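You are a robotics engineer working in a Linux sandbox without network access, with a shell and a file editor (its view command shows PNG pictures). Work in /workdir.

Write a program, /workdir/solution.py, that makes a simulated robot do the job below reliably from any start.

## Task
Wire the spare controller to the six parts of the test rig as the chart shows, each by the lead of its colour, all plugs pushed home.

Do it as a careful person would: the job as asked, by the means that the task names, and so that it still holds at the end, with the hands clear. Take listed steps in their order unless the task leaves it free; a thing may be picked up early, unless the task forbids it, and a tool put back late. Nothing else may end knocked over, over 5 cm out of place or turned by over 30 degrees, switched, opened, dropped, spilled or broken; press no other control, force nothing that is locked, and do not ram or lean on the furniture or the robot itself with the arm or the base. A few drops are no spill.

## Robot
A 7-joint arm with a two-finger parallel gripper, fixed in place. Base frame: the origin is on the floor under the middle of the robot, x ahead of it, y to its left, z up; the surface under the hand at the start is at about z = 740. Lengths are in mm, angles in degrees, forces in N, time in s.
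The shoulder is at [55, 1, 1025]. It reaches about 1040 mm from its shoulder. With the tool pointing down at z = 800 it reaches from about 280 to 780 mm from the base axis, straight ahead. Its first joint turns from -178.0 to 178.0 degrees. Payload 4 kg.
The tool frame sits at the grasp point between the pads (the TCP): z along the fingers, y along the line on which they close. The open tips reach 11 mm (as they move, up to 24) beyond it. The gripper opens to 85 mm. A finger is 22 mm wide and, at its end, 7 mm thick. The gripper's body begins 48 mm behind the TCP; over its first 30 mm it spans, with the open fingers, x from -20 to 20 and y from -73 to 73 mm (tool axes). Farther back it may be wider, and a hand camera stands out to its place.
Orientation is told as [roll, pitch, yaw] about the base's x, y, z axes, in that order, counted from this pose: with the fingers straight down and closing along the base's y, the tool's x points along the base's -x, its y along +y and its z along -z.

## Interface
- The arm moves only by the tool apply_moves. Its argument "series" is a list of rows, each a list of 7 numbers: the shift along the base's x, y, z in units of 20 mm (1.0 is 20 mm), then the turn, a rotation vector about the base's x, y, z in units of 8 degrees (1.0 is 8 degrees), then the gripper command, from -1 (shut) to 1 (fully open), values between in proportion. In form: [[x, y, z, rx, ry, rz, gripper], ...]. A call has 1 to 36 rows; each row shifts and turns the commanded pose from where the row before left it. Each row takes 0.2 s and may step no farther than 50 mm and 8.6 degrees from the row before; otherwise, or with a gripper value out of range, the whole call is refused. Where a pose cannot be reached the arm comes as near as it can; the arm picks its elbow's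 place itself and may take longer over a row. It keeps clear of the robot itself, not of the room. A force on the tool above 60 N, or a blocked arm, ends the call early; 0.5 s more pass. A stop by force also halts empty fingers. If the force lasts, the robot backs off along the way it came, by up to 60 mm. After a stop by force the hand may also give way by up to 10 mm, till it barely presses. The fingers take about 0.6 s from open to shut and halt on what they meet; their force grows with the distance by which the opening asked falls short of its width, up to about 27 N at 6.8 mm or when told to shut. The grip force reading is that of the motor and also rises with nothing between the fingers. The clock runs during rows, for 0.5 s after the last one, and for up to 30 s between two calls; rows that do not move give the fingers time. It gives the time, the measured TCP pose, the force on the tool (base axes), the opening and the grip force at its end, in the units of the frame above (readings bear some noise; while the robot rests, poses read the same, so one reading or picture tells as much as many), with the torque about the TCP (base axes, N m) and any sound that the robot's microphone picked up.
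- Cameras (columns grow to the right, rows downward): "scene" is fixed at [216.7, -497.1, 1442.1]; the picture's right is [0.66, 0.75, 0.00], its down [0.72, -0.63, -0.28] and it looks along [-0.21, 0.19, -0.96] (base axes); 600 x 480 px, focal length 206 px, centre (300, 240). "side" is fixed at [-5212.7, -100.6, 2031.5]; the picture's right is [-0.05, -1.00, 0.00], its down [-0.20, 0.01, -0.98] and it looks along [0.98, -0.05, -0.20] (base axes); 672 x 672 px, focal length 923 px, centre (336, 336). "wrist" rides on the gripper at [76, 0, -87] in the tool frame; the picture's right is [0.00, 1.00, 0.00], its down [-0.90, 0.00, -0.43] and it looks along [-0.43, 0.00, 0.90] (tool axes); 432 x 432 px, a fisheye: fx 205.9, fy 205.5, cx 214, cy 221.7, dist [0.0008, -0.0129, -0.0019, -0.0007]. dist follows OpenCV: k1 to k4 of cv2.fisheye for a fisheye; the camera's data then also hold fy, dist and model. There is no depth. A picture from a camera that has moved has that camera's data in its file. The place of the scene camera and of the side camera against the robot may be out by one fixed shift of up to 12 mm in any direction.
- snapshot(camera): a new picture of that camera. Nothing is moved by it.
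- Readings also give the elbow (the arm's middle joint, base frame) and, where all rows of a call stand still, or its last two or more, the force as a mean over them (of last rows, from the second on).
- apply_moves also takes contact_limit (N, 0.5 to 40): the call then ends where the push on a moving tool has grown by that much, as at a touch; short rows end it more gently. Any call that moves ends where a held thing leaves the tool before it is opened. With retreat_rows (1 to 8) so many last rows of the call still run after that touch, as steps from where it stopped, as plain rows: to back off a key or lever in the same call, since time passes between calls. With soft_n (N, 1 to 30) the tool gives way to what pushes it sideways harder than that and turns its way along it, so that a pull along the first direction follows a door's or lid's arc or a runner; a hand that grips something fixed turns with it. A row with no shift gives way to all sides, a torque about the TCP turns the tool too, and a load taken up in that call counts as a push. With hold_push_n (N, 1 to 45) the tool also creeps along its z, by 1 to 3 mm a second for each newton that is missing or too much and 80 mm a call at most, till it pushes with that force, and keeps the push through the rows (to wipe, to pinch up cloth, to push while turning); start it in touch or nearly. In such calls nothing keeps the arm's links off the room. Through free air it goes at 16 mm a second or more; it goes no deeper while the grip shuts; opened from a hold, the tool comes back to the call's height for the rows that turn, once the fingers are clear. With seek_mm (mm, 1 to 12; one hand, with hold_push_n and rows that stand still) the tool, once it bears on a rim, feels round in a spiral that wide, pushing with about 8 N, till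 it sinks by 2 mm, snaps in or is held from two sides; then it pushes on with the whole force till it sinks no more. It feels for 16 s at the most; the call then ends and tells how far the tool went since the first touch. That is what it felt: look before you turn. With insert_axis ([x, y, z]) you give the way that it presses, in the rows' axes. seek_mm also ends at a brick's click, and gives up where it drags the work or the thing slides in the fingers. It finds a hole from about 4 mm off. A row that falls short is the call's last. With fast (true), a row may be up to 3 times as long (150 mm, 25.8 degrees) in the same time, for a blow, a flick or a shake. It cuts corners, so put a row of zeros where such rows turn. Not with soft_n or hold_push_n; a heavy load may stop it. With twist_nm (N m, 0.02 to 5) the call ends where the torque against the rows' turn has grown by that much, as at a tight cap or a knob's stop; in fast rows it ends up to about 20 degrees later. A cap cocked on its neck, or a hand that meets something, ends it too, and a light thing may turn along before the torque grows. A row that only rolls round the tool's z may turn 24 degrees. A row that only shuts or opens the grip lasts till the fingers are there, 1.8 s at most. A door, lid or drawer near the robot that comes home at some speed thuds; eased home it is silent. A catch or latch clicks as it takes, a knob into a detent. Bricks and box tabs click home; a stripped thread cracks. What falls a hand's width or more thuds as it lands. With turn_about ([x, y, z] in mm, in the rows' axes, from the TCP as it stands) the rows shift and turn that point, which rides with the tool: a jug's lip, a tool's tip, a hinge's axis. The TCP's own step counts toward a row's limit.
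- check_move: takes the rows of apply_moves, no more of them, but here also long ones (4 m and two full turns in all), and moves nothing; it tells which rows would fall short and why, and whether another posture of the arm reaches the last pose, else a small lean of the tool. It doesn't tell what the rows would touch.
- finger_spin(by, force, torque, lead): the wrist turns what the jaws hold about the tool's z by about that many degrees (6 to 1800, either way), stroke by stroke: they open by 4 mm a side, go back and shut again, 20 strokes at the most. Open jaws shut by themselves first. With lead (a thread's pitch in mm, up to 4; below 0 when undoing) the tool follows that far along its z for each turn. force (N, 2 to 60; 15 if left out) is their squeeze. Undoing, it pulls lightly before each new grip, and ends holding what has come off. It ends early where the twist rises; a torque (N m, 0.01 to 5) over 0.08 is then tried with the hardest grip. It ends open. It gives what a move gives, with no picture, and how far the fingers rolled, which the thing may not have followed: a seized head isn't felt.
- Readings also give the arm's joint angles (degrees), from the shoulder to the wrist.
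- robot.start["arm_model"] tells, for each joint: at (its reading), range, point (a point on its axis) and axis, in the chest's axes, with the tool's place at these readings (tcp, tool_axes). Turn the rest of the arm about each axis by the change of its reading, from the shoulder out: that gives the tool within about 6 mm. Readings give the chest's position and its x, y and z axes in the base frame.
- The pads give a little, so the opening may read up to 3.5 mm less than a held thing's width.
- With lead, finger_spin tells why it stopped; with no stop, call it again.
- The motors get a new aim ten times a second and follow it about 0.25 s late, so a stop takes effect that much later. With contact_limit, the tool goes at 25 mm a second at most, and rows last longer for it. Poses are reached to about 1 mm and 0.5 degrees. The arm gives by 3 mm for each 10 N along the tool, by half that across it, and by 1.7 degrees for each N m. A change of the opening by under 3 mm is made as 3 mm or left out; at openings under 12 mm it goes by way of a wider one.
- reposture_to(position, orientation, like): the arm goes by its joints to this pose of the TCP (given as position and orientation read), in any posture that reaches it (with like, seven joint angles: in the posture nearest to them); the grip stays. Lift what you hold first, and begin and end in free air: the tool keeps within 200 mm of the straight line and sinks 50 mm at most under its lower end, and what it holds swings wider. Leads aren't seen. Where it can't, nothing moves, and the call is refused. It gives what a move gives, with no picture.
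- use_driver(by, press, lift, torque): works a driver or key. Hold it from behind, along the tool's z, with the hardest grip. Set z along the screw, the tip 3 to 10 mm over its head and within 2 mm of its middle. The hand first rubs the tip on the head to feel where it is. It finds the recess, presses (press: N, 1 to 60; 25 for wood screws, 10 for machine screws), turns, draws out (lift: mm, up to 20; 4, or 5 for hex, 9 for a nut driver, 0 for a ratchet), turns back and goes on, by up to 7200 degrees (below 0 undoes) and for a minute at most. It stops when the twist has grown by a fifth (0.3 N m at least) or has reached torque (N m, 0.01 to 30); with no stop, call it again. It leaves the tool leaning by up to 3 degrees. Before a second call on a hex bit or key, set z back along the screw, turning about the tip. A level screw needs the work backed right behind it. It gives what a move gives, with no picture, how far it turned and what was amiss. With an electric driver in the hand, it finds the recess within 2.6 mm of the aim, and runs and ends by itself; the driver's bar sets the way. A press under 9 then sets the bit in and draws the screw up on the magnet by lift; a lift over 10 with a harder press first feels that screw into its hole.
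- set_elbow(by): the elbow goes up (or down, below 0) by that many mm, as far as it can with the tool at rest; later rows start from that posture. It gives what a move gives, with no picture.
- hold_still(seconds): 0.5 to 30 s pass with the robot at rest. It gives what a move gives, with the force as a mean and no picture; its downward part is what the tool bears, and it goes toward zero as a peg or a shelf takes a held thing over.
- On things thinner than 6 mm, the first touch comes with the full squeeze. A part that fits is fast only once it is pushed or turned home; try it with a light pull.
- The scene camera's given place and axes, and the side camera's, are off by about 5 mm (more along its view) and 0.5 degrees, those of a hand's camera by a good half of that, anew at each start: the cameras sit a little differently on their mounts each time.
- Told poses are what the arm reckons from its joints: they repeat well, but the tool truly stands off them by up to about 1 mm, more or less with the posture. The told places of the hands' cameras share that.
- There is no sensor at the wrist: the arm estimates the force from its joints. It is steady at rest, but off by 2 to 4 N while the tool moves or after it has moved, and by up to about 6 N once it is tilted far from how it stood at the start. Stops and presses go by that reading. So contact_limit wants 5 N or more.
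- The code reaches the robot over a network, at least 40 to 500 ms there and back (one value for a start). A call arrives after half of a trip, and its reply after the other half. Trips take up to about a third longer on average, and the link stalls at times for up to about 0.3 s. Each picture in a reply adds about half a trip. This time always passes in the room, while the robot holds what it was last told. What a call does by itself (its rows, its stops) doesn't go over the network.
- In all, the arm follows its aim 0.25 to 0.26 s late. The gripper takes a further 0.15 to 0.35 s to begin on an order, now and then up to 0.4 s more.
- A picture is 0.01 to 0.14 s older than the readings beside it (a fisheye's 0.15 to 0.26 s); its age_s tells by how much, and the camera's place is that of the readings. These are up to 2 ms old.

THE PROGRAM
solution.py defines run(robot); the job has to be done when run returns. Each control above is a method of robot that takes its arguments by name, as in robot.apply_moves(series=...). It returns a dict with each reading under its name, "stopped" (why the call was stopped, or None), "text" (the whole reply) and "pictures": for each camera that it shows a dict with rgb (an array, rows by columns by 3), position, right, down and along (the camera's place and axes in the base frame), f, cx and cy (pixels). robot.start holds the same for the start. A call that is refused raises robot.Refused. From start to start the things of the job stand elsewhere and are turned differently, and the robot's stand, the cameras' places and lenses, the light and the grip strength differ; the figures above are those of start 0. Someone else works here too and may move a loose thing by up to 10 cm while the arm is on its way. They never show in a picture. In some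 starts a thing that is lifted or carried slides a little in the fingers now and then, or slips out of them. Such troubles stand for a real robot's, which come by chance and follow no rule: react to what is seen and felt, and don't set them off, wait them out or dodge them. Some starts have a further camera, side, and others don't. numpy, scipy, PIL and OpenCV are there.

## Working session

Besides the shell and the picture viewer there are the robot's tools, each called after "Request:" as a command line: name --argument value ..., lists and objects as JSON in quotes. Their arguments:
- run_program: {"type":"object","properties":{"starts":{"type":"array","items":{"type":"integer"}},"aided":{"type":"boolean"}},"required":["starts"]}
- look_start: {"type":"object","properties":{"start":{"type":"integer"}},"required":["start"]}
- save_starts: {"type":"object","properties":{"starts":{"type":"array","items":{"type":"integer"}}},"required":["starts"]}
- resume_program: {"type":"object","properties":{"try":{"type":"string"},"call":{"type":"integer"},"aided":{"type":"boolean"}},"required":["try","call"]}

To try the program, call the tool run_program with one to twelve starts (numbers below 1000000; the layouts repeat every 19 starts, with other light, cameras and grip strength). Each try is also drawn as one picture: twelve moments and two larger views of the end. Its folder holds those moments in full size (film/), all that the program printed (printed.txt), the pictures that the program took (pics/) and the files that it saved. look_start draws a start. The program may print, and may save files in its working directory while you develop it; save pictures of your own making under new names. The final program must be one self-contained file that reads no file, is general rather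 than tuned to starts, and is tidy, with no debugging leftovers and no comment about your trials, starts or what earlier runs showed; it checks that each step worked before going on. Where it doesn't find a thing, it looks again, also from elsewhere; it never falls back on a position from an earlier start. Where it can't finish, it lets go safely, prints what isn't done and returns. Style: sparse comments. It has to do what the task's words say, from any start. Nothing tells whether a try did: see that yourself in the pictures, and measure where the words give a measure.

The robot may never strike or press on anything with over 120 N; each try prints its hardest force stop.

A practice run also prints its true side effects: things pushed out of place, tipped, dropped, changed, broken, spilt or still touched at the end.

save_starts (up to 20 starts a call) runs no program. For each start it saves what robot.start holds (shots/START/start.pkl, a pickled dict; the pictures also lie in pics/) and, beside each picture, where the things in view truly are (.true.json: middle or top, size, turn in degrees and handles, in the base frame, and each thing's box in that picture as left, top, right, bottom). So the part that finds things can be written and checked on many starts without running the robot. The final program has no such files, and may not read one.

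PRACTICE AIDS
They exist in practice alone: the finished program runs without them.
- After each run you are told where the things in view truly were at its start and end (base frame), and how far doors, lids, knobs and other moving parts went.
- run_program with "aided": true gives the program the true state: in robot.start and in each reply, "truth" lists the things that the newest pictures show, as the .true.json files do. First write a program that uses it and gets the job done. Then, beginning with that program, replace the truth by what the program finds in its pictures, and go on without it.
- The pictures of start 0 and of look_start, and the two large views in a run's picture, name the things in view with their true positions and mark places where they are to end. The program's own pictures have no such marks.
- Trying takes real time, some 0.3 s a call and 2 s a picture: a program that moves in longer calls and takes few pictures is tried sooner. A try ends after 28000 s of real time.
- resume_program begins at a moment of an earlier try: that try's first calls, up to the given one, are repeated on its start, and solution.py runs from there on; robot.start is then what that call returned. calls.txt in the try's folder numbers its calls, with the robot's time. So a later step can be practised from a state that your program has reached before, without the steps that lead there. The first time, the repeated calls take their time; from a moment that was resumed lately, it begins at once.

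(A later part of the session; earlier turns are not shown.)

View /workdir/v/a.png

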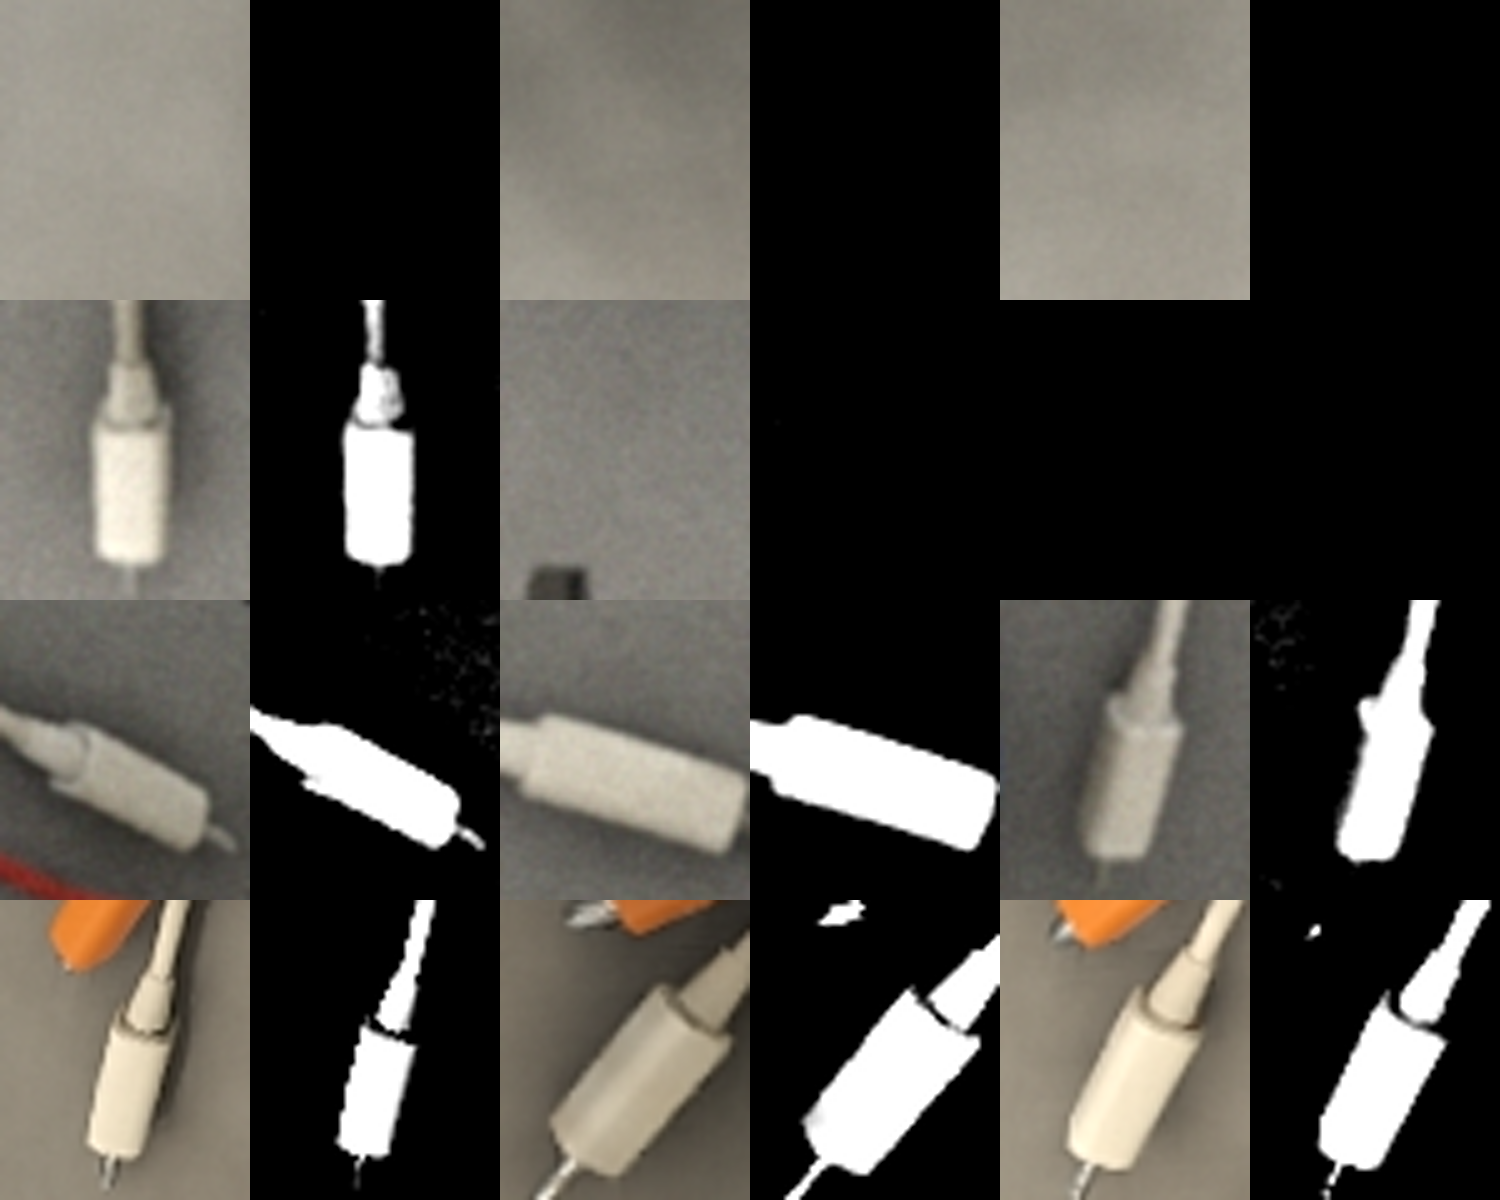

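```bash
cd /workdir; ls; wc -l src/*.py; cat src/00_head.py src/10_arm.py
```

```text
__pycache__
build.sh
dev.py
ds.py
geo.py
kin.py
lib0.py
mont.py
pics
rigfit.py
runs
shots
show.py
solution.py
src
start0
sv.py
t1.py
t10.py
t11.py
t12.py
t13.py
t14.py
t2.py
t3.py
t4.py
t5.py
t6.py
t7.py
t8.py
t9.py
v
  128 src/00_head.py
  233 src/10_arm.py
   86 src/20_view.py
  145 src/30_rig.py
  115 src/40_leads.py
  135 src/50_hand.py
   94 src/60_drag.py
   96 src/90_run.py
 1032 total
"""Wire the spare controller to the six parts of the test rig, using the hand camera.

Once the rig is found, everything is worked out in its frame: the origin is on the bench under the
middle of the row of sockets, x points into the sockets, y to their left and z up.
"""
import time
from collections import namedtuple
from functools import cached_property
from itertools import product

import cv2
import numpy as np
from scipy import ndimage
from scipy.optimize import least_squares
from scipy.sparse.csgraph import dijkstra
from scipy.spatial.transform import Rotation
from scipy.special import expit

BENCH_Z = 740.0
UP = np.array([0.0, 0.0, 1.0])

# The chart: lead, controller port, part.
CHART = {
    "blue": ("port 1", "fan"),
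    "red": ("port 2", "battery"),
    "orange": ("port 3", "igniter"),
    "yellow": ("port 4", "auger"),
    "green": ("port 5", "pit sensor"),
    "white": ("port 6", "meat probe"),
}
HUES = {"red": 3, "orange": 26, "yellow": 49, "green": 137, "blue": 221}

# The rig: sockets along y, and its blocks as (front x, half width, top z).
SOCKETS = {
    "battery": 367, "fan": 277, "igniter": 187,
    "port 1": 110, "port 2": 66, "port 3": 22, "port 4": -22, "port 5": -66, "port 6": -110,
    "pit sensor": -187, "auger": -277, "meat probe": -367,
}
SOCKET_Z = 45.0
BENCH_EDGE = -314.0
BLOCKS = [(-6, 435, 15), (0, 407, 84), (0, 139, 112), (45, 400, 175), (85, 200, 600)]

# Leads and plugs.
BODY, THICK, RELIEF = 26.0, 12.0, 12.0
PIN = {"blue": 10.0, "red": 10.0, "orange": 10.0, "yellow": 10.0, "green": 14.0, "white": 14.0}
CORD, CORD_Z = 505.0, 2.0
MISFIT = 0.15
OCTAGON = np.array([(a * s, b * t) for a, b in ((1, 0.6), (0.6, 1)) for s in (-1, 1) for t in (-1, 1)])
PLUG_SOLIDS = [np.array([(x, *corner * size) for x, size in ends for corner in OCTAGON])
               for ends in (((BODY / 2, THICK / 2), (-BODY / 2, THICK / 2)), ((-BODY / 2, 3.8), (-BODY / 2 - RELIEF - 3, 2.0)))]

# The hand, in its tool frame.
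DOWN = np.diag([-1.0, 1.0, -1.0])
CAMERA_AT = np.array([76.6, 0.0, -87.6])
CAMERA_AXES = Rotation.from_euler("zy", [90, -25.5], degrees=True).as_matrix()
TIP, PAD = 24.3, 11.0
HEEL = np.array([PAD, 0.0, TIP])
TILT = 15.0
PLUG_OPENING, CORD_OPENING = 22.0, 16.0
SWIVEL = 60.0
HOVER, TRAVEL = 55.0, 110.0
SEARCH = [(0, 0), (0, 3), (0, -3), (2.7, 1.5), (-2.7, 1.5), (2.7, -1.5), (-2.7, -1.5), (0, 6), (0, -6)]

Pose = namedtuple("Pose", "at yaw tilt roll")


class Stuck(Exception):
    """A step could not be carried out."""


class Blocked(Stuck):
    """A plug can't be taken where it lies."""


def heading(yaw):
    return np.array([np.cos(np.radians(yaw)), np.sin(np.radians(yaw)), 0.0])


def bearing(vector):
    return np.degrees(np.arctan2(vector[1], vector[0]))


def wrap(angle):
    return (angle + 180) % 360 - 180


def turn(yaw, pitch=0.0, roll=0.0):
    """Axes of something that points along yaw, nose up by pitch, rolled about its length."""
    return Rotation.from_euler("yxz", [-pitch, roll, yaw], degrees=True).as_matrix()


def axes(pose):
    return turn(pose.yaw, pose.tilt, pose.roll) @ DOWN


def pose_with(point, at, yaw=0.0, tilt=TILT, roll=0.0):
    """The pose that puts a point of the hand at a place."""
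    return Pose(np.asarray(at, float) - turn(yaw, tilt, roll) @ DOWN @ point, yaw, tilt, roll)


def shifted(pose, by):
    return pose._replace(at=pose.at + by)


def line(start, end, step=40.0):
    """Poses from start (left out) to end, close enough together to be one row each."""
    swing = np.abs(np.subtract(end[1:], start[1:]))
    count = max(1, int(np.ceil(max(np.linalg.norm(end.at - start.at) / step,
                                   np.hypot(swing[0] + 0.5 * swing[2], swing[1:].sum()) / 7.5))))
    return [Pose(*(a + (b - a) * k / count for a, b in zip(start, end))) for k in range(1, count + 1)]


class Frame:
    """An upright frame on the bench."""

    def __init__(self, x=0.0, y=0.0, yaw=0.0):
        self.origin, self.yaw, self.axes = np.array([x, y, BENCH_Z]), yaw, turn(yaw)

    def to_base(self, point):
        return self.origin + np.asarray(point) @ self.axes.T

    def from_base(self, point):
        return (np.asarray(point) - self.origin) @ self.axes

    def moved(self, x, y, yaw):
        return Frame(*self.to_base([x, y, 0.0])[:2], self.yaw + yaw)


class Kinematics:
    """The arm's joints, in the base frame.

    With its camera toward the robot, the hand is near the end of the last joint. So the arm works
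    with the wrist flipped and the elbow swung out to the left, which leaves room to turn both ways.
    """

    def __init__(self, start):
        model, chest = start["arm_model"], np.array(start["chest position"])
        self.rest = np.array(model["at"])
        self.points = np.array(model["point"]) + chest
        self.lines = np.array(model["axis"]) / np.linalg.norm(model["axis"], axis=1)[:, None]
        self.tcp, self.tool = np.array(model["tcp"]) + chest, np.array(model["tool_axes"]).T
        self.wrist = self.tool.T @ (self.points[5] - self.tcp)
        self.shoulder = np.array([*self.points[0, :2], self.points[1, 2]])

    def forward(self, joints):
        turns = Rotation.from_rotvec(self.lines * np.radians(joints - self.rest)[:, None]).as_matrix()
        spin, shift, points, lines = np.eye(3), np.zeros(3), [], []
        for point, axis, own in zip(self.points, self.lines, turns):
            points.append(spin @ point + shift)
            lines.append(spin @ axis)
            shift, spin = shift + spin @ (point - own @ point), spin @ own
        return spin @ self.tcp + shift, spin @ self.tool, np.array(points), np.array(lines)

    def _left_and_up(self, wrist):
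        out = (wrist - self.shoulder) / np.linalg.norm(wrist - self.shoulder)
        left = np.cross(UP, out) / np.hypot(*out[:2])
        return left, np.cross(out, left)

    def swivel(self, joints):
        points = self.forward(joints)[2]
        left, up = self._left_and_up(points[5])
        return bearing([(points[3] - self.shoulder) @ up, (points[3] - self.shoulder) @ left])

    def solve(self, at, tool, joints, swivel=None):
        """Joints for a pose, by least motion or with the elbow at a given swivel; None if there are none."""
        joints = np.array(joints, float)
        for _ in range(40):
            tcp, spin, points, lines = self.forward(joints)
            miss = np.r_[(at - tcp) / 300, Rotation.from_matrix(tool @ spin.T).as_rotvec()]
            slope = np.vstack([np.cross(lines, tcp - points).T / 300, lines.T])
            if swivel is not None:
                left, up = self._left_and_up(at + tool @ self.wrist)
                across = heading(swivel)[0] * left - heading(swivel)[1] * up
                miss = np.r_[miss, across @ (self.shoulder - points[3]) / 1000]
                slope = np.vstack([slope, np.r_[np.cross(lines[:3], points[3] - points[:3]) @ across / 1000, np.zeros(4)]])
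            if np.abs(miss).max() < 5e-4:
                return joints
            change = slope.T @ np.linalg.solve(slope @ slope.T + 1e-5 * np.eye(len(miss)), miss)
            joints += np.degrees(change) * min(1.0, 0.35 / np.abs(change).max())
        return None

    def posture(self, at, tool, yaw, swivel=SWIVEL):
        """The working posture for a pose, whose yaw counts whole turns; None if it is out of reach."""
        out = at + tool @ self.wrist - self.shoulder
        reach = np.linalg.norm(out)
        if not 255 < reach < 722 or np.hypot(*out[:2]) < 170:
            return None
        bend = np.interp(reach, [250, 400, 600, 730], [144, 115, 72, 15])
        guess = [bearing(out) + bend * 0.33, 60, 75, bend, 110, -65, yaw - bearing(out) + 60]
        joints = self.solve(at, tool, guess, swivel)
        return joints if joints is not None and self.roomy(joints) else None

    @staticmethod
    def roomy(joints):
        return bool(np.all(joints > [-165, 5, 15, 10, 30, -112, -168]) and np.all(joints < [165, 115, 165, 143, 168, -18, 168]))


def hand_outline(width):
    """Points on the outside of the hand, in its tool frame."""
    half = width / 2
    fingers = [(PAD, half + 7, TIP), (PAD, half + 14, 8), (14, half + 30, -15), (14, 52 + half / 2, -35),
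               (14, 63 + half / 4, -52), (14, 63 + half / 4, -72), (20, half + 18, -15), (20, 45, -78), (38, 25, -85)]
    corners = [(sx * x, sy * y, z) for x, y, z in fingers for sx in (-1, 1) for sy in (-1, 1)]
    corners += [(x, sy * 20, z) for x, z in ((62, -78), (96, -92), (102, -122), (-70, -95)) for sy in (-1, 1)]
    return np.array(corners, float)


def clear_of_rig(pose, width, margin=3.0):
    x, y, z = (pose.at + hand_outline(width) @ axes(pose).T).T
    return not any(np.any((x > front - margin) & (np.abs(y) < half + margin) & (z < top + margin))
                   for front, half, top in BLOCKS)


class Arm:
    """Moves the hand and takes its pictures, in the frame self.frame."""

    def __init__(self, robot):
        self.robot, self.reading = robot, robot.start
        self.kin = Kinematics(robot.start)
        self.frame, self.mount = Frame(), np.zeros(6)
        self.width, self.sounds = 85.0, []
        self.pose = Pose(np.zeros(3), 0.0, 0.0, 0.0)
        self._note(robot.start)

    def _place(self, at, tool):
        pitch, roll, yaw = Rotation.from_matrix(tool @ DOWN).as_euler("yxz", degrees=True)
        return Pose(at, self.pose.yaw + wrap(yaw - self.pose.yaw), -pitch, roll)

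    def _note(self, reading):
        """Take in a reply. The turn that was asked is kept where the noisier reading agrees with it."""
        self.reading = reading
        tool = self.frame.axes.T @ Rotation.from_euler("xyz", reading["orientation"], degrees=True).as_matrix() @ DOWN
        told = self._place(self.frame.from_base(reading["position"]), tool)
        agrees = np.abs(np.subtract(told[1:], self.pose[1:])).max() < 0.8
        self.pose = self.pose._replace(at=told.at) if agrees else told
        if reading.get("heard"):
            self.sounds.append(str(reading["heard"]))
        return reading

    def use_frame(self, frame):
        self.pose = self.pose._replace(yaw=self.pose.yaw + self.frame.yaw - frame.yaw)
        self.frame = frame
        self._note(dict(self.reading, heard=None))

    @property
    def force(self):
        return np.array(self.reading["force"]) @ self.frame.axes

    @property
    def joints(self):
        return np.array(self.reading["joint angles"], float)

    @property
    def shoulder(self):
        return self.frame.from_base(self.kin.shoulder)

    def _in_base(self, pose):
        return self.frame.to_base(pose.at), self.frame.axes @ axes(pose)

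    def posture(self, pose):
        return self.kin.posture(*self._in_base(pose), pose.yaw + self.frame.yaw)

    def reaches(self, *poses):
        return all(self.posture(pose) is not None for pose in poses)

    def look(self):
        """A picture from the hand. The camera's place is also the best measure of the hand's pose."""
        time.sleep(0.45)  # pictures lag behind, so the arm has to be at rest for a while
        picture = self.robot.snapshot(camera="wrist")["pictures"]["wrist"]
        view = View(picture, self.frame, self.mount)
        self.pose = self._place(view.hand_at, view.hand_axes)
        return view

    def run(self, poses, **limits):
        """One row for each pose. Returns whether all of them were run."""
        for first in range(0, len(poses), 36):
            rows, last = [], self.pose
            for pose in poses[first:first + 36]:
                spin = Rotation.from_matrix(axes(pose) @ axes(last).T).as_rotvec(degrees=True)
                rows.append([*map(float, self.frame.axes @ (pose.at - last.at) / 20),
                             *map(float, self.frame.axes @ spin / 8), self.width / 42.5 - 1])
                last = pose
            reading = self.robot.apply_moves(series=rows, **limits)
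            self.pose = last
            self._note(reading)
            if reading["stopped"] or any("out of reach" in key for key in reading):
                return False
        return True

    def shift(self, by, step=20.0, **limits):
        return self.run(line(self.pose, shifted(self.pose, by), step), **limits)

    def grip(self, width):
        """Set the opening, and give back the one that the fingers reach."""
        self.width = width
        self.run([self.pose] * 3)
        return self.reading["grip_width"]

    def raise_elbow(self, by):
        self._note(self.robot.set_elbow(by=float(by)))

    def settle_elbow(self):
        wanted = self.kin.solve(*self._in_base(self.pose), self.joints, SWIVEL)
        if wanted is not None:
            rise = self.kin.forward(wanted)[2][3, 2] - self.kin.forward(self.joints)[2][3, 2]
            if abs(rise) > 8:
                self.raise_elbow(rise)

    def move(self, *goals, step=40.0):
        """Go through the goals in straight lines, putting the elbow back whenever it would stray."""
        poses = [pose for a, b in zip((self.pose,) + goals, goals) if a is not b for pose in line(a, b, step)]
        while poses:
            joints, count = self.joints, 0
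            for pose in poses:
                joints = self.kin.solve(*self._in_base(pose), joints)
                strays = joints is None or not self.kin.roomy(joints) or abs(self.kin.swivel(joints) - SWIVEL) > 20
                if strays and count:
                    break
                if strays:
                    self.settle_elbow()
                    joints = self.joints
                count += 1
            if not self.run(poses[:count]):
                raise Stuck("the arm stopped short")
            poses = poses[count:]
            if poses:
                self.settle_elbow()
                poses = line(self.pose, poses[0], 45) + poses[1:]

    def fits(self, *poses):
        return all(clear_of_rig(pose, self.width) for pose in poses) and self.reaches(*poses)

    def travel(self, goal, height):
        """Rise to a height, cross over, by way of the bench's middle if need be, and come down on the goal."""
        start, end = (pose._replace(at=np.maximum(pose.at, [-np.inf, -np.inf, height])) for pose in (self.pose, goal))
        half = Pose(*((a + b) / 2 for a, b in zip(start, end)))
        detours = [[]] + [[half._replace(at=np.array([x, half.at[1], half.at[2]]), tilt=tilt, roll=0.0)]
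                          for x, tilt in ((-140, half.tilt), (-110, 0.0), (-200, half.tilt))]
        for detour in detours:
            corners = [start, *detour, end]
            if self.fits(*(pose for a, b in zip(corners, corners[1:]) for pose in line(a, b, 60))):
                return self.move(*corners, goal)
        raise Stuck("no way was found for the hand")

    def take_posture(self, pose):
        """Go by the joints into the working posture. Returns whether that could be done."""
        joints = self.posture(pose)
        if joints is None:
            return False
        at, tool = self._in_base(pose)
        try:
            reading = self.robot.reposture_to(
                position=at.tolist(), like=joints.tolist(),
                orientation=Rotation.from_matrix(tool @ DOWN).as_euler("xyz", degrees=True).tolist())
        except self.robot.Refused:
            return False
        self.pose = pose
        self._note(reading)
        return self.kin.roomy(self.joints)
```

```bash
cd /workdir; cat src/20_view.py src/30_rig.py
```

```text
class View:
    """A fisheye picture of the hand camera, placed in a frame and corrected for the camera's mount."""

    def __init__(self, picture, frame, mount):
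        self.picture, self.rgb = picture, np.asarray(picture["rgb"], np.float32)
        told = Rotation.from_matrix(np.array([picture[key] for key in ("right", "down", "along")]).T).as_matrix()
        told, at = frame.axes.T @ told, frame.from_base(picture["position"])
        self.hand_axes = told @ CAMERA_AXES.T
        self.hand_at = at - self.hand_axes @ CAMERA_AT
        self.at = at + told @ mount[:3]
        self.axes = told @ Rotation.from_rotvec(mount[3:], degrees=True).as_matrix()
        self.focal = np.array([picture["f"], picture["fy"]])
        self.centre = np.array([picture["cx"], picture["cy"]])

    def _bent(self, angle):
        return angle * np.polyval([*self.picture["dist"][::-1], 1.0], angle ** 2)

    def project(self, points):
        local = (np.asarray(points, float) - self.at) @ self.axes
        radius = np.hypot(local[..., 0], local[..., 1]) + 1e-9
        bent = self._bent(np.minimum(np.arctan2(radius, local[..., 2]), 1.5))
        return self.centre + self.focal * local[..., :2] * (bent / radius)[..., None]

    def on_plane(self, pixels, axis, level):
        """Where the pixels' rays meet the plane on which one coordinate has a given value."""
        flat = (np.asarray(pixels, float) - self.centre) / self.focal
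        radius, table = np.linalg.norm(flat, axis=-1, keepdims=True) + 1e-9, np.linspace(0, 1.5, 300)
        angle = np.interp(radius, self._bent(table), table)
        rays = np.concatenate([flat / radius * np.sin(angle), np.cos(angle)], axis=-1) @ self.axes.T
        reach = (level - self.at[axis]) / (rays[..., axis, None] + 1e-12)
        return self.at + rays * np.where(reach > 0, reach, 1e6)

    def sample(self, points, image=None):
        pixels = self.project(points).astype(np.float32)
        image = self.rgb if image is None else np.asarray(image, np.float32)
        return cv2.remap(image, pixels[..., 0], pixels[..., 1], cv2.INTER_LINEAR)

    @cached_property
    def pixels(self):
        return np.dstack(np.meshgrid(*map(np.arange, self.rgb.shape[1::-1]))).astype(float)

    @cached_property
    def open(self):
        """The pixels that neither the hand nor the lens's rim hides."""
        return (np.linalg.norm(self.pixels - self.centre, axis=2) < 208) & (self.pixels[..., 1] < self.centre[1] + 12)

    @cached_property
    def bench(self):
        """The pixels that look onto the bench in front of the rig."""
        x, y, _ = self.on_plane(self.pixels, 2, 0.0).transpose(2, 0, 1)
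        return self.open & (x > BENCH_EDGE) & (x < BLOCKS[0][0] - 3) & (y > -500) & (y < 620)

    @cached_property
    def tints(self):
        """For each lead, how fully each pixel shows its colour, from 0 to 1."""
        rgb = self.rgb / np.median(self.rgb[self.bench if self.bench.sum() > 500 else self.open], axis=0)
        hue, chroma = hue_and_chroma(rgb)
        purity = chroma / np.maximum(rgb.max(axis=2), 0.5)
        nearest = np.argmin([np.abs(wrap(hue - own)) for own in HUES.values()], axis=0)
        tints = {colour: np.clip((purity - 0.1) / 0.48, 0, 1) * (nearest == index) * (np.abs(wrap(hue - own)) < 35)
                 for index, (colour, own) in enumerate(HUES.items())}
        grey = rgb.mean(axis=2)
        bare = np.float32(self.bench & (purity < 0.17) & (grey < 1.5)) + 1e-4
        around = cv2.blur(np.minimum(grey, 1.5) * bare, (61, 61)) / cv2.blur(bare, (61, 61))
        ground = cv2.medianBlur(np.uint8(np.clip(np.where(bare > 0.5, grey, around) * 100, 10, 255)), 51) / 100
        tints["white"] = np.clip((grey / ground - 1.1) / 0.4, 0, 1) * (purity < 0.17)
        return tints

    def others(self, colour):
        return np.max([tint for name, tint in self.tints.items() if name != colour], axis=0)


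def grid(xs, ys, z):
    x, y = np.meshgrid(xs, ys, indexing="ij")
    return np.dstack([x, y, np.full(x.shape, float(z))])


def disc(size):
    return cv2.getStructuringElement(cv2.MORPH_ELLIPSE, (size, size))


def hue_and_chroma(rgb):
    hsv = cv2.cvtColor(np.ascontiguousarray(rgb, np.float32), cv2.COLOR_RGB2HSV)
    return hsv[..., 0], hsv[..., 1] * hsv[..., 2]


def guess_frame(view, shoulder):
    """A rough frame in the middle of the leads, which lie along the rig on the robot's side of it."""
    span = np.arange(-900, 900, 3.0)
    points = grid(shoulder[0] + span, shoulder[1] + span, 3)
    rgb = view.sample(points)
    lit = rgb.min(axis=2) > 45
    hue, chroma = hue_and_chroma(rgb / np.median(rgb[lit], axis=0))
    near = np.linalg.norm(points[..., :2] - shoulder[:2], axis=2) < 900
    cords = []
    for colour in ("red", "yellow", "green", "blue"):
        mask = (near & (chroma > 0.22) & (np.abs(wrap(hue - HUES[colour])) < (10 if HUES[colour] < 90 else 25))).astype(np.uint8)
        labels, count = ndimage.label(cv2.dilate(mask, disc(7)))
        for label, box in enumerate(ndimage.find_objects(labels), 1):
            piece = points[box][(labels[box] == label) & (mask[box] > 0)][:, :2]
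            if len(piece) > 40:
                spread, directions = np.linalg.eigh(np.cov(piece.T))
                length = np.sqrt(12 * spread[1])
                if length > 150 and len(piece) * 9 / length < 20:
                    cords.append((length, piece.mean(axis=0), directions[:, 1]))
    if sum(length for length, _, _ in cords) < 500:
        return None
    along = np.linalg.eigh(sum(length * np.outer(way, way) for length, _, way in cords))[1][:, 1]
    middle = np.average([at for _, at, _ in cords], axis=0, weights=[length for length, _, _ in cords])
    across = np.array([along[1], -along[0]])
    return (*middle, bearing(across if across @ (middle - shoulder[:2]) > 0 else -across))


def find_hole(view, name, reach=6.0):
    """The pixel of a socket's hole, searched within reach of where the rig's frame has it; or None."""
    scale, rim = 0.33, 12.0
    span = np.arange(-round((reach + rim) / scale), round((reach + rim) / scale) + 1) * scale
    across, up = np.meshgrid(span, span)
    points = np.dstack([0 * across, SOCKETS[name] + across, SOCKET_Z + up])
    if view.at[0] > -25 or np.linalg.norm(view.project(points[0, 0]) - view.centre) > 205:
        return None
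    patch = view.sample(points).mean(axis=2)
    edge = round(reach / scale)
    radius = np.hypot(across, up)[edge:-edge, edge:-edge]
    pattern = (radius > 2.8) & ((radius < 9.5) | (not name.startswith("port")))
    blur = np.linalg.norm(view.at - points[0, 0]) / 280 / scale
    match = cv2.matchTemplate(patch, cv2.GaussianBlur(pattern.astype(np.float32), (0, 0), blur), cv2.TM_CCOEFF_NORMED)
    row, column = np.unravel_index(match.argmax(), match.shape)
    if match.max() < 0.78 or min(row, column) == 0 or max(row, column) == 2 * edge:
        return None

    def peak(a, b, c):
        return 0.5 * (a - c) / (a - 2 * b + c)

    return view.project([0.0, SOCKETS[name] + (column - edge + peak(*match[row, column - 1:column + 2])) * scale,
                         SOCKET_Z + (row - edge + peak(*match[row - 1:row + 2, column])) * scale])


def port_rows(view):
    """Places (x, y, yaw) where the picture looks like the controller's row of six ringed ports, best first."""
    scale = 2.0
    xs, ys = view.at[0] + np.arange(60, 620, scale), view.at[1] + np.arange(-500, 500, scale)
    stamp = grid(np.arange(-12, 13, scale), np.arange(-132, 133, scale), 0)
    radius = np.min([np.hypot(stamp[..., 0], stamp[..., 1] - y) for y in SOCKETS.values()], axis=0)
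    pattern = cv2.GaussianBlur(((radius > 3) & (radius < 10)).astype(np.float32), (0, 0), 0.8)
    found = []
    for yaw in np.arange(-14, 14.1, 1.0):
        points = (grid(xs, ys, SOCKET_Z) - view.at) @ turn(yaw).T + view.at
        match = cv2.matchTemplate(view.sample(points).mean(axis=2), pattern, cv2.TM_CCOEFF_NORMED)
        for row, column in np.argwhere((match > 0.45) & (match == ndimage.maximum_filter(match, 7))):
            found.append((match[row, column], *points[row + len(stamp) // 2, column + stamp.shape[1] // 2, :2], yaw))
    return [place[1:] for place in sorted(found, reverse=True)[:25]]


def fit_rig(pictures, frame, mount, reach):
    """Refine the rig's frame and the camera's mount on the holes seen. Also gives how many were seen."""
    seen = [{name: find_hole(View(picture, frame, mount), name, reach) for name in SOCKETS} for picture in pictures]
    seen = [{name: pixel for name, pixel in holes.items() if pixel is not None} for holes in seen]
    count = sum(map(len, seen))
    if count < 4:
        return frame, mount, 0

    def misses(values):
        rig, out = frame.moved(*values[:3]), [values[3:6] / 3, values[6:9] / 0.35, values[9:] / 0.4]
        for picture, holes, sway in zip(pictures, seen, values[9:].reshape(-1, 3)):
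            if holes:
                places = np.array([[0, SOCKETS[name], SOCKET_Z] for name in holes]) + sway
                out.append((View(picture, rig, values[3:9]).project(places) - list(holes.values())).ravel() / 0.25)
        return np.concatenate(out)

    fit = least_squares(misses, np.r_[np.zeros(3), mount, np.zeros(3 * len(pictures))], loss="soft_l1")
    agreeing = int((np.abs(fit.fun[-2 * count:]).reshape(-1, 2).max(axis=1) < 4).sum())
    return frame.moved(*fit.x[:3]), fit.x[3:9], agreeing


def face(arm, x, y, yaw):
    """Take the working posture somewhere in front of the robot, facing along a frame."""
    arm.use_frame(Frame(x, y, yaw))
    x, y, _ = arm.shoulder
    for lift in (0, 40, 40):
        arm.shift([0, 0, lift])
        for out, side, height, tilt in product((330, 400), (200, 100, 0), (210, 260), (5.0, 20.0)):
            if arm.take_posture(Pose(np.array([x + out, y - np.copysign(side, y), height]), 0.0, tilt, 0.0)):
                return
        arm.raise_elbow(150)
    raise Stuck("the arm found no way into its working posture")


def approach_bench(arm):
    """Find the leads, from the start picture or by looking round, and bring the hand over them."""
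    guess = guess_frame(View(arm.robot.start["pictures"]["wrist"], Frame(), arm.mount), arm.kin.shoulder)
    for azimuth in (0, -50, 50, -100):
        if guess is None:
            face(arm, *arm.kin.shoulder[:2], azimuth)
            guess = guess_frame(View(arm.look().picture, Frame(), arm.mount), arm.kin.shoulder)
    if guess is None:
        raise Stuck("no leads were found")
    face(arm, *guess)


def locate_rig(arm):
    """Find the row of sockets, and calibrate the camera's mount on it."""
    approach_bench(arm)
    first = arm.pose
    for ahead, aside, height in ((0, 0, 230), (40, 120, 200), (40, -120, 200), (90, 0, 200), (0, 250, 220), (0, -250, 220)):
        pose = Pose(np.array([first.at[0] + ahead, first.at[1] + aside, height]), 0.0, 28.0, 0.0)
        if not arm.reaches(*line(arm.pose, pose)):
            continue
        arm.move(pose)
        view = arm.look()
        fits = (fit_rig([view.picture], arm.frame.moved(*place), arm.mount, 6.0) for place in port_rows(view)[:8])
        frame, _, count = max(fits, key=lambda fit: fit[2], default=(None, None, 0))
        if count >= 7:
            break
    else:
        raise Stuck("the rig was not found")
    arm.use_frame(frame)
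    pictures = [view.picture]
    for x, y, z, yaw, tilt in ((-85, 0, 105, 0, 25), (-105, 90, 135, -70, 10), (-105, -90, 135, 70, 10)):
        pose = Pose(np.array([x, y, z], float), yaw, tilt, 0.0)
        if arm.reaches(*line(arm.pose, pose)):
            arm.move(pose)
            pictures.append(arm.look().picture)
    for reach in (7.0, 4.0):
        frame, arm.mount, count = fit_rig(pictures, frame, arm.mount, reach)
    if count < 12:
        raise Stuck("the rig's sockets could not be measured")
    arm.use_frame(frame)
    print("rig", frame.origin.round(1), round(frame.yaw, 2), "mount", arm.mount.round(2), count, len(pictures), "shoulder", arm.shoulder.round())
```

```bash
cd /workdir; cat src/40_leads.py
```

```text
class Plug(namedtuple("Plug", "colour at yaw pitch")):
    """A plug's pose; at is the middle of its body."""

    def point(self, ahead, left=0.0, up=0.0):
        return self.at + np.stack(np.broadcast_arrays(ahead, left, up), axis=-1) @ turn(self.yaw, self.pitch).T

    def outside(self, view, pixels):
        """How far, in pixels, each pixel lies outside the plug's silhouette."""
        distances = []
        for solid in PLUG_SOLIDS:
            corners = view.project(self.point(*solid.T))
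            hull = corners[cv2.convexHull(np.float32(corners), returnPoints=False)[:, 0]]
            normals = (np.roll(hull, -1, axis=0) - hull)[:, ::-1] * [1, -1]
            normals /= np.linalg.norm(normals, axis=1, keepdims=True) + 1e-9
            distances.append((pixels @ normals.T - (hull * normals).sum(axis=1)).max(axis=-1))
        return np.min(distances, axis=0)


def fit_plug(views, plug, raised=False):
    """Fit a plug to its colour in the views, lying flat or not. Also gives the misfit: 0 is perfect, 1 is no plug."""
    def posed(values):
        return Plug(plug.colour, plug.at + [*values[:2], values[4] * raised], plug.yaw + values[2], plug.pitch + values[5] * raised)

    def evidence(view, around):
        u, v = np.round(view.project(around.at)).astype(int)
        box = np.s_[max(v - 70, 0):max(v + 70, 0), max(u - 70, 0):max(u + 70, 0)]
        pixels, scale = view.pixels[box], view.focal[0] / np.linalg.norm(view.at - around.at)
        if not pixels.size:
            return np.zeros((0, 2)), np.zeros(0)
        usable = view.bench[box] & (cv2.dilate(np.float32(view.others(plug.colour)[box]), disc(3)) < 0.5)
        usable &= around.outside(view, pixels) < 7 * scale
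        usable &= (view.on_plane(pixels, 2, around.at[2]) - around.at) @ heading(around.yaw) > -BODY / 2 - RELIEF
        return pixels[usable], view.tints[plug.colour][box][usable]

    def misses(values, softness):
        drawn = [expit((values[3] - posed(values).outside(view, pixels)) / softness) - tint
                 for view, (pixels, tint) in zip(views, seen)]
        return np.concatenate([*drawn, values[3:] * [1.5, 0.2, 0.1]])

    values = np.zeros(6)
    for softness in (1.5, 0.7, 0.5):
        seen = [evidence(view, posed(values)) for view in views]
        if min(len(tint) for _, tint in seen) < 60:
            return plug, 1.0
        values = least_squares(misses, values, args=(softness,), x_scale=[1, 1, 4, 0.5, 1, 4], max_nfev=12, ftol=3e-3).x
    found = posed(values)
    inside = sum((found.outside(view, pixels) < 0).sum() for view, (pixels, _) in zip(views, seen))
    whole = sum(BODY * THICK * (view.focal[0] / np.linalg.norm(view.at - found.at)) ** 2 for view in views)
    if inside < 0.6 * whole or values[3] < -1.0:
        return found, 1.0
    return found, min(1.0, expit(20 * np.abs(misses(values, 0.5)[:-3]) - 10).sum() / inside)


def trace(points, start, end=None):
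    """The cord through the points from start, to end or as far as it leads, every 4 mm and across any gaps."""
    points = np.vstack([start[:2], points] + ([] if end is None else [end[:2]]))
    gaps = np.linalg.norm(points[:, None] - points, axis=2) + 1e-3
    cost, before = dijkstra(gaps * np.sqrt(np.maximum(gaps / 7, 1)), indices=0, return_predecessors=True)
    path = [cost.argmax() if end is None else len(points) - 1]
    while path[-1]:
        path.append(before[path[-1]])
    track = points[path[::-1]]
    along = np.r_[0, np.cumsum(np.linalg.norm(np.diff(track, axis=0), axis=1))]
    even = np.arange(0, along[-1] + 1e-6, 4.0)
    track = np.column_stack([np.interp(even, along, track[:, 0]), np.interp(even, along, track[:, 1]), np.full(len(even), CORD_Z)])
    return ndimage.gaussian_filter1d(track, 1.0, axis=0, mode="nearest")


class Bench:
    """A map of the leads on the bench, in cells of a millimetre, put together from several views."""

    def __init__(self, views):
        self.views = views
        self.cells = grid(np.arange(BENCH_EDGE, 0), np.arange(-500.0, 620), 4)
        nearness = np.array([(view.sample(self.cells, view.bench) > 0.99) / np.linalg.norm(self.cells - view.at, axis=2)
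                             for view in views])
        self.source, self.seen = nearness.argmax(axis=0), nearness.max(axis=0) > 0
        self.tints = {colour: np.choose(self.source, [view.sample(self.cells, view.tints[colour]) for view in views]) * self.seen
                      for colour in CHART}
        self.masks = {}
        for colour, tint in self.tints.items():
            labels = ndimage.label(cv2.dilate(np.uint8(tint > 0.4), disc(3)))[0] * (tint > 0.4)
            self.masks[colour] = (np.bincount(labels.ravel()) > 60)[labels] & (labels > 0)
        self.count = np.sum(list(self.masks.values()), axis=0, dtype=np.uint8)

    def value(self, image, points):
        index = np.round(np.asarray(points)[..., :2] - self.cells[0, 0, :2]).astype(int)
        return image[np.clip(index[..., 0], 0, image.shape[0] - 1), np.clip(index[..., 1], 0, image.shape[1] - 1)]

    def others(self, colour):
        return self.count > self.masks[colour]

    def plugs(self, colour, most):
        """The loose plugs of a colour that can be made out, the surest first."""
        mask = self.masks[colour]
        thick = cv2.GaussianBlur(np.float32(mask), (0, 0), 4.5)
        peaks = np.argwhere((thick > 0.62) & (thick == cv2.dilate(thick, np.ones((25, 25), np.uint8))))
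        points, found = self.cells[mask], []
        for peak in sorted(map(tuple, peaks), key=lambda peak: -thick[peak])[:5]:
            near = points[np.linalg.norm(points - self.cells[peak], axis=1) < 20]
            yaw = bearing(np.linalg.eigh(np.cov(near[:, :2].T))[1][:, 1])
            at = np.array([*self.cells[peak][:2], THICK / 2])
            found += [fit_plug([self.views[self.source[peak]]], Plug(colour, at, yaw + flip, 0.0)) for flip in (0, 180)]
        plugs = []
        for plug, misfit in sorted(found, key=lambda fit: fit[1]):
            if misfit < MISFIT and all(np.linalg.norm(plug.at - other.at) > 20 for other in plugs):
                plugs.append(plug._replace(yaw=wrap(plug.yaw)))
        return plugs[:most]

    def cord_points(self, colour):
        points = self.cells[self.masks[colour]][:, :2]
        _, group, count = np.unique(points // 5, axis=0, return_inverse=True, return_counts=True)
        return np.column_stack([np.bincount(group.ravel(), column, len(count)) / count for column in points.T])
```

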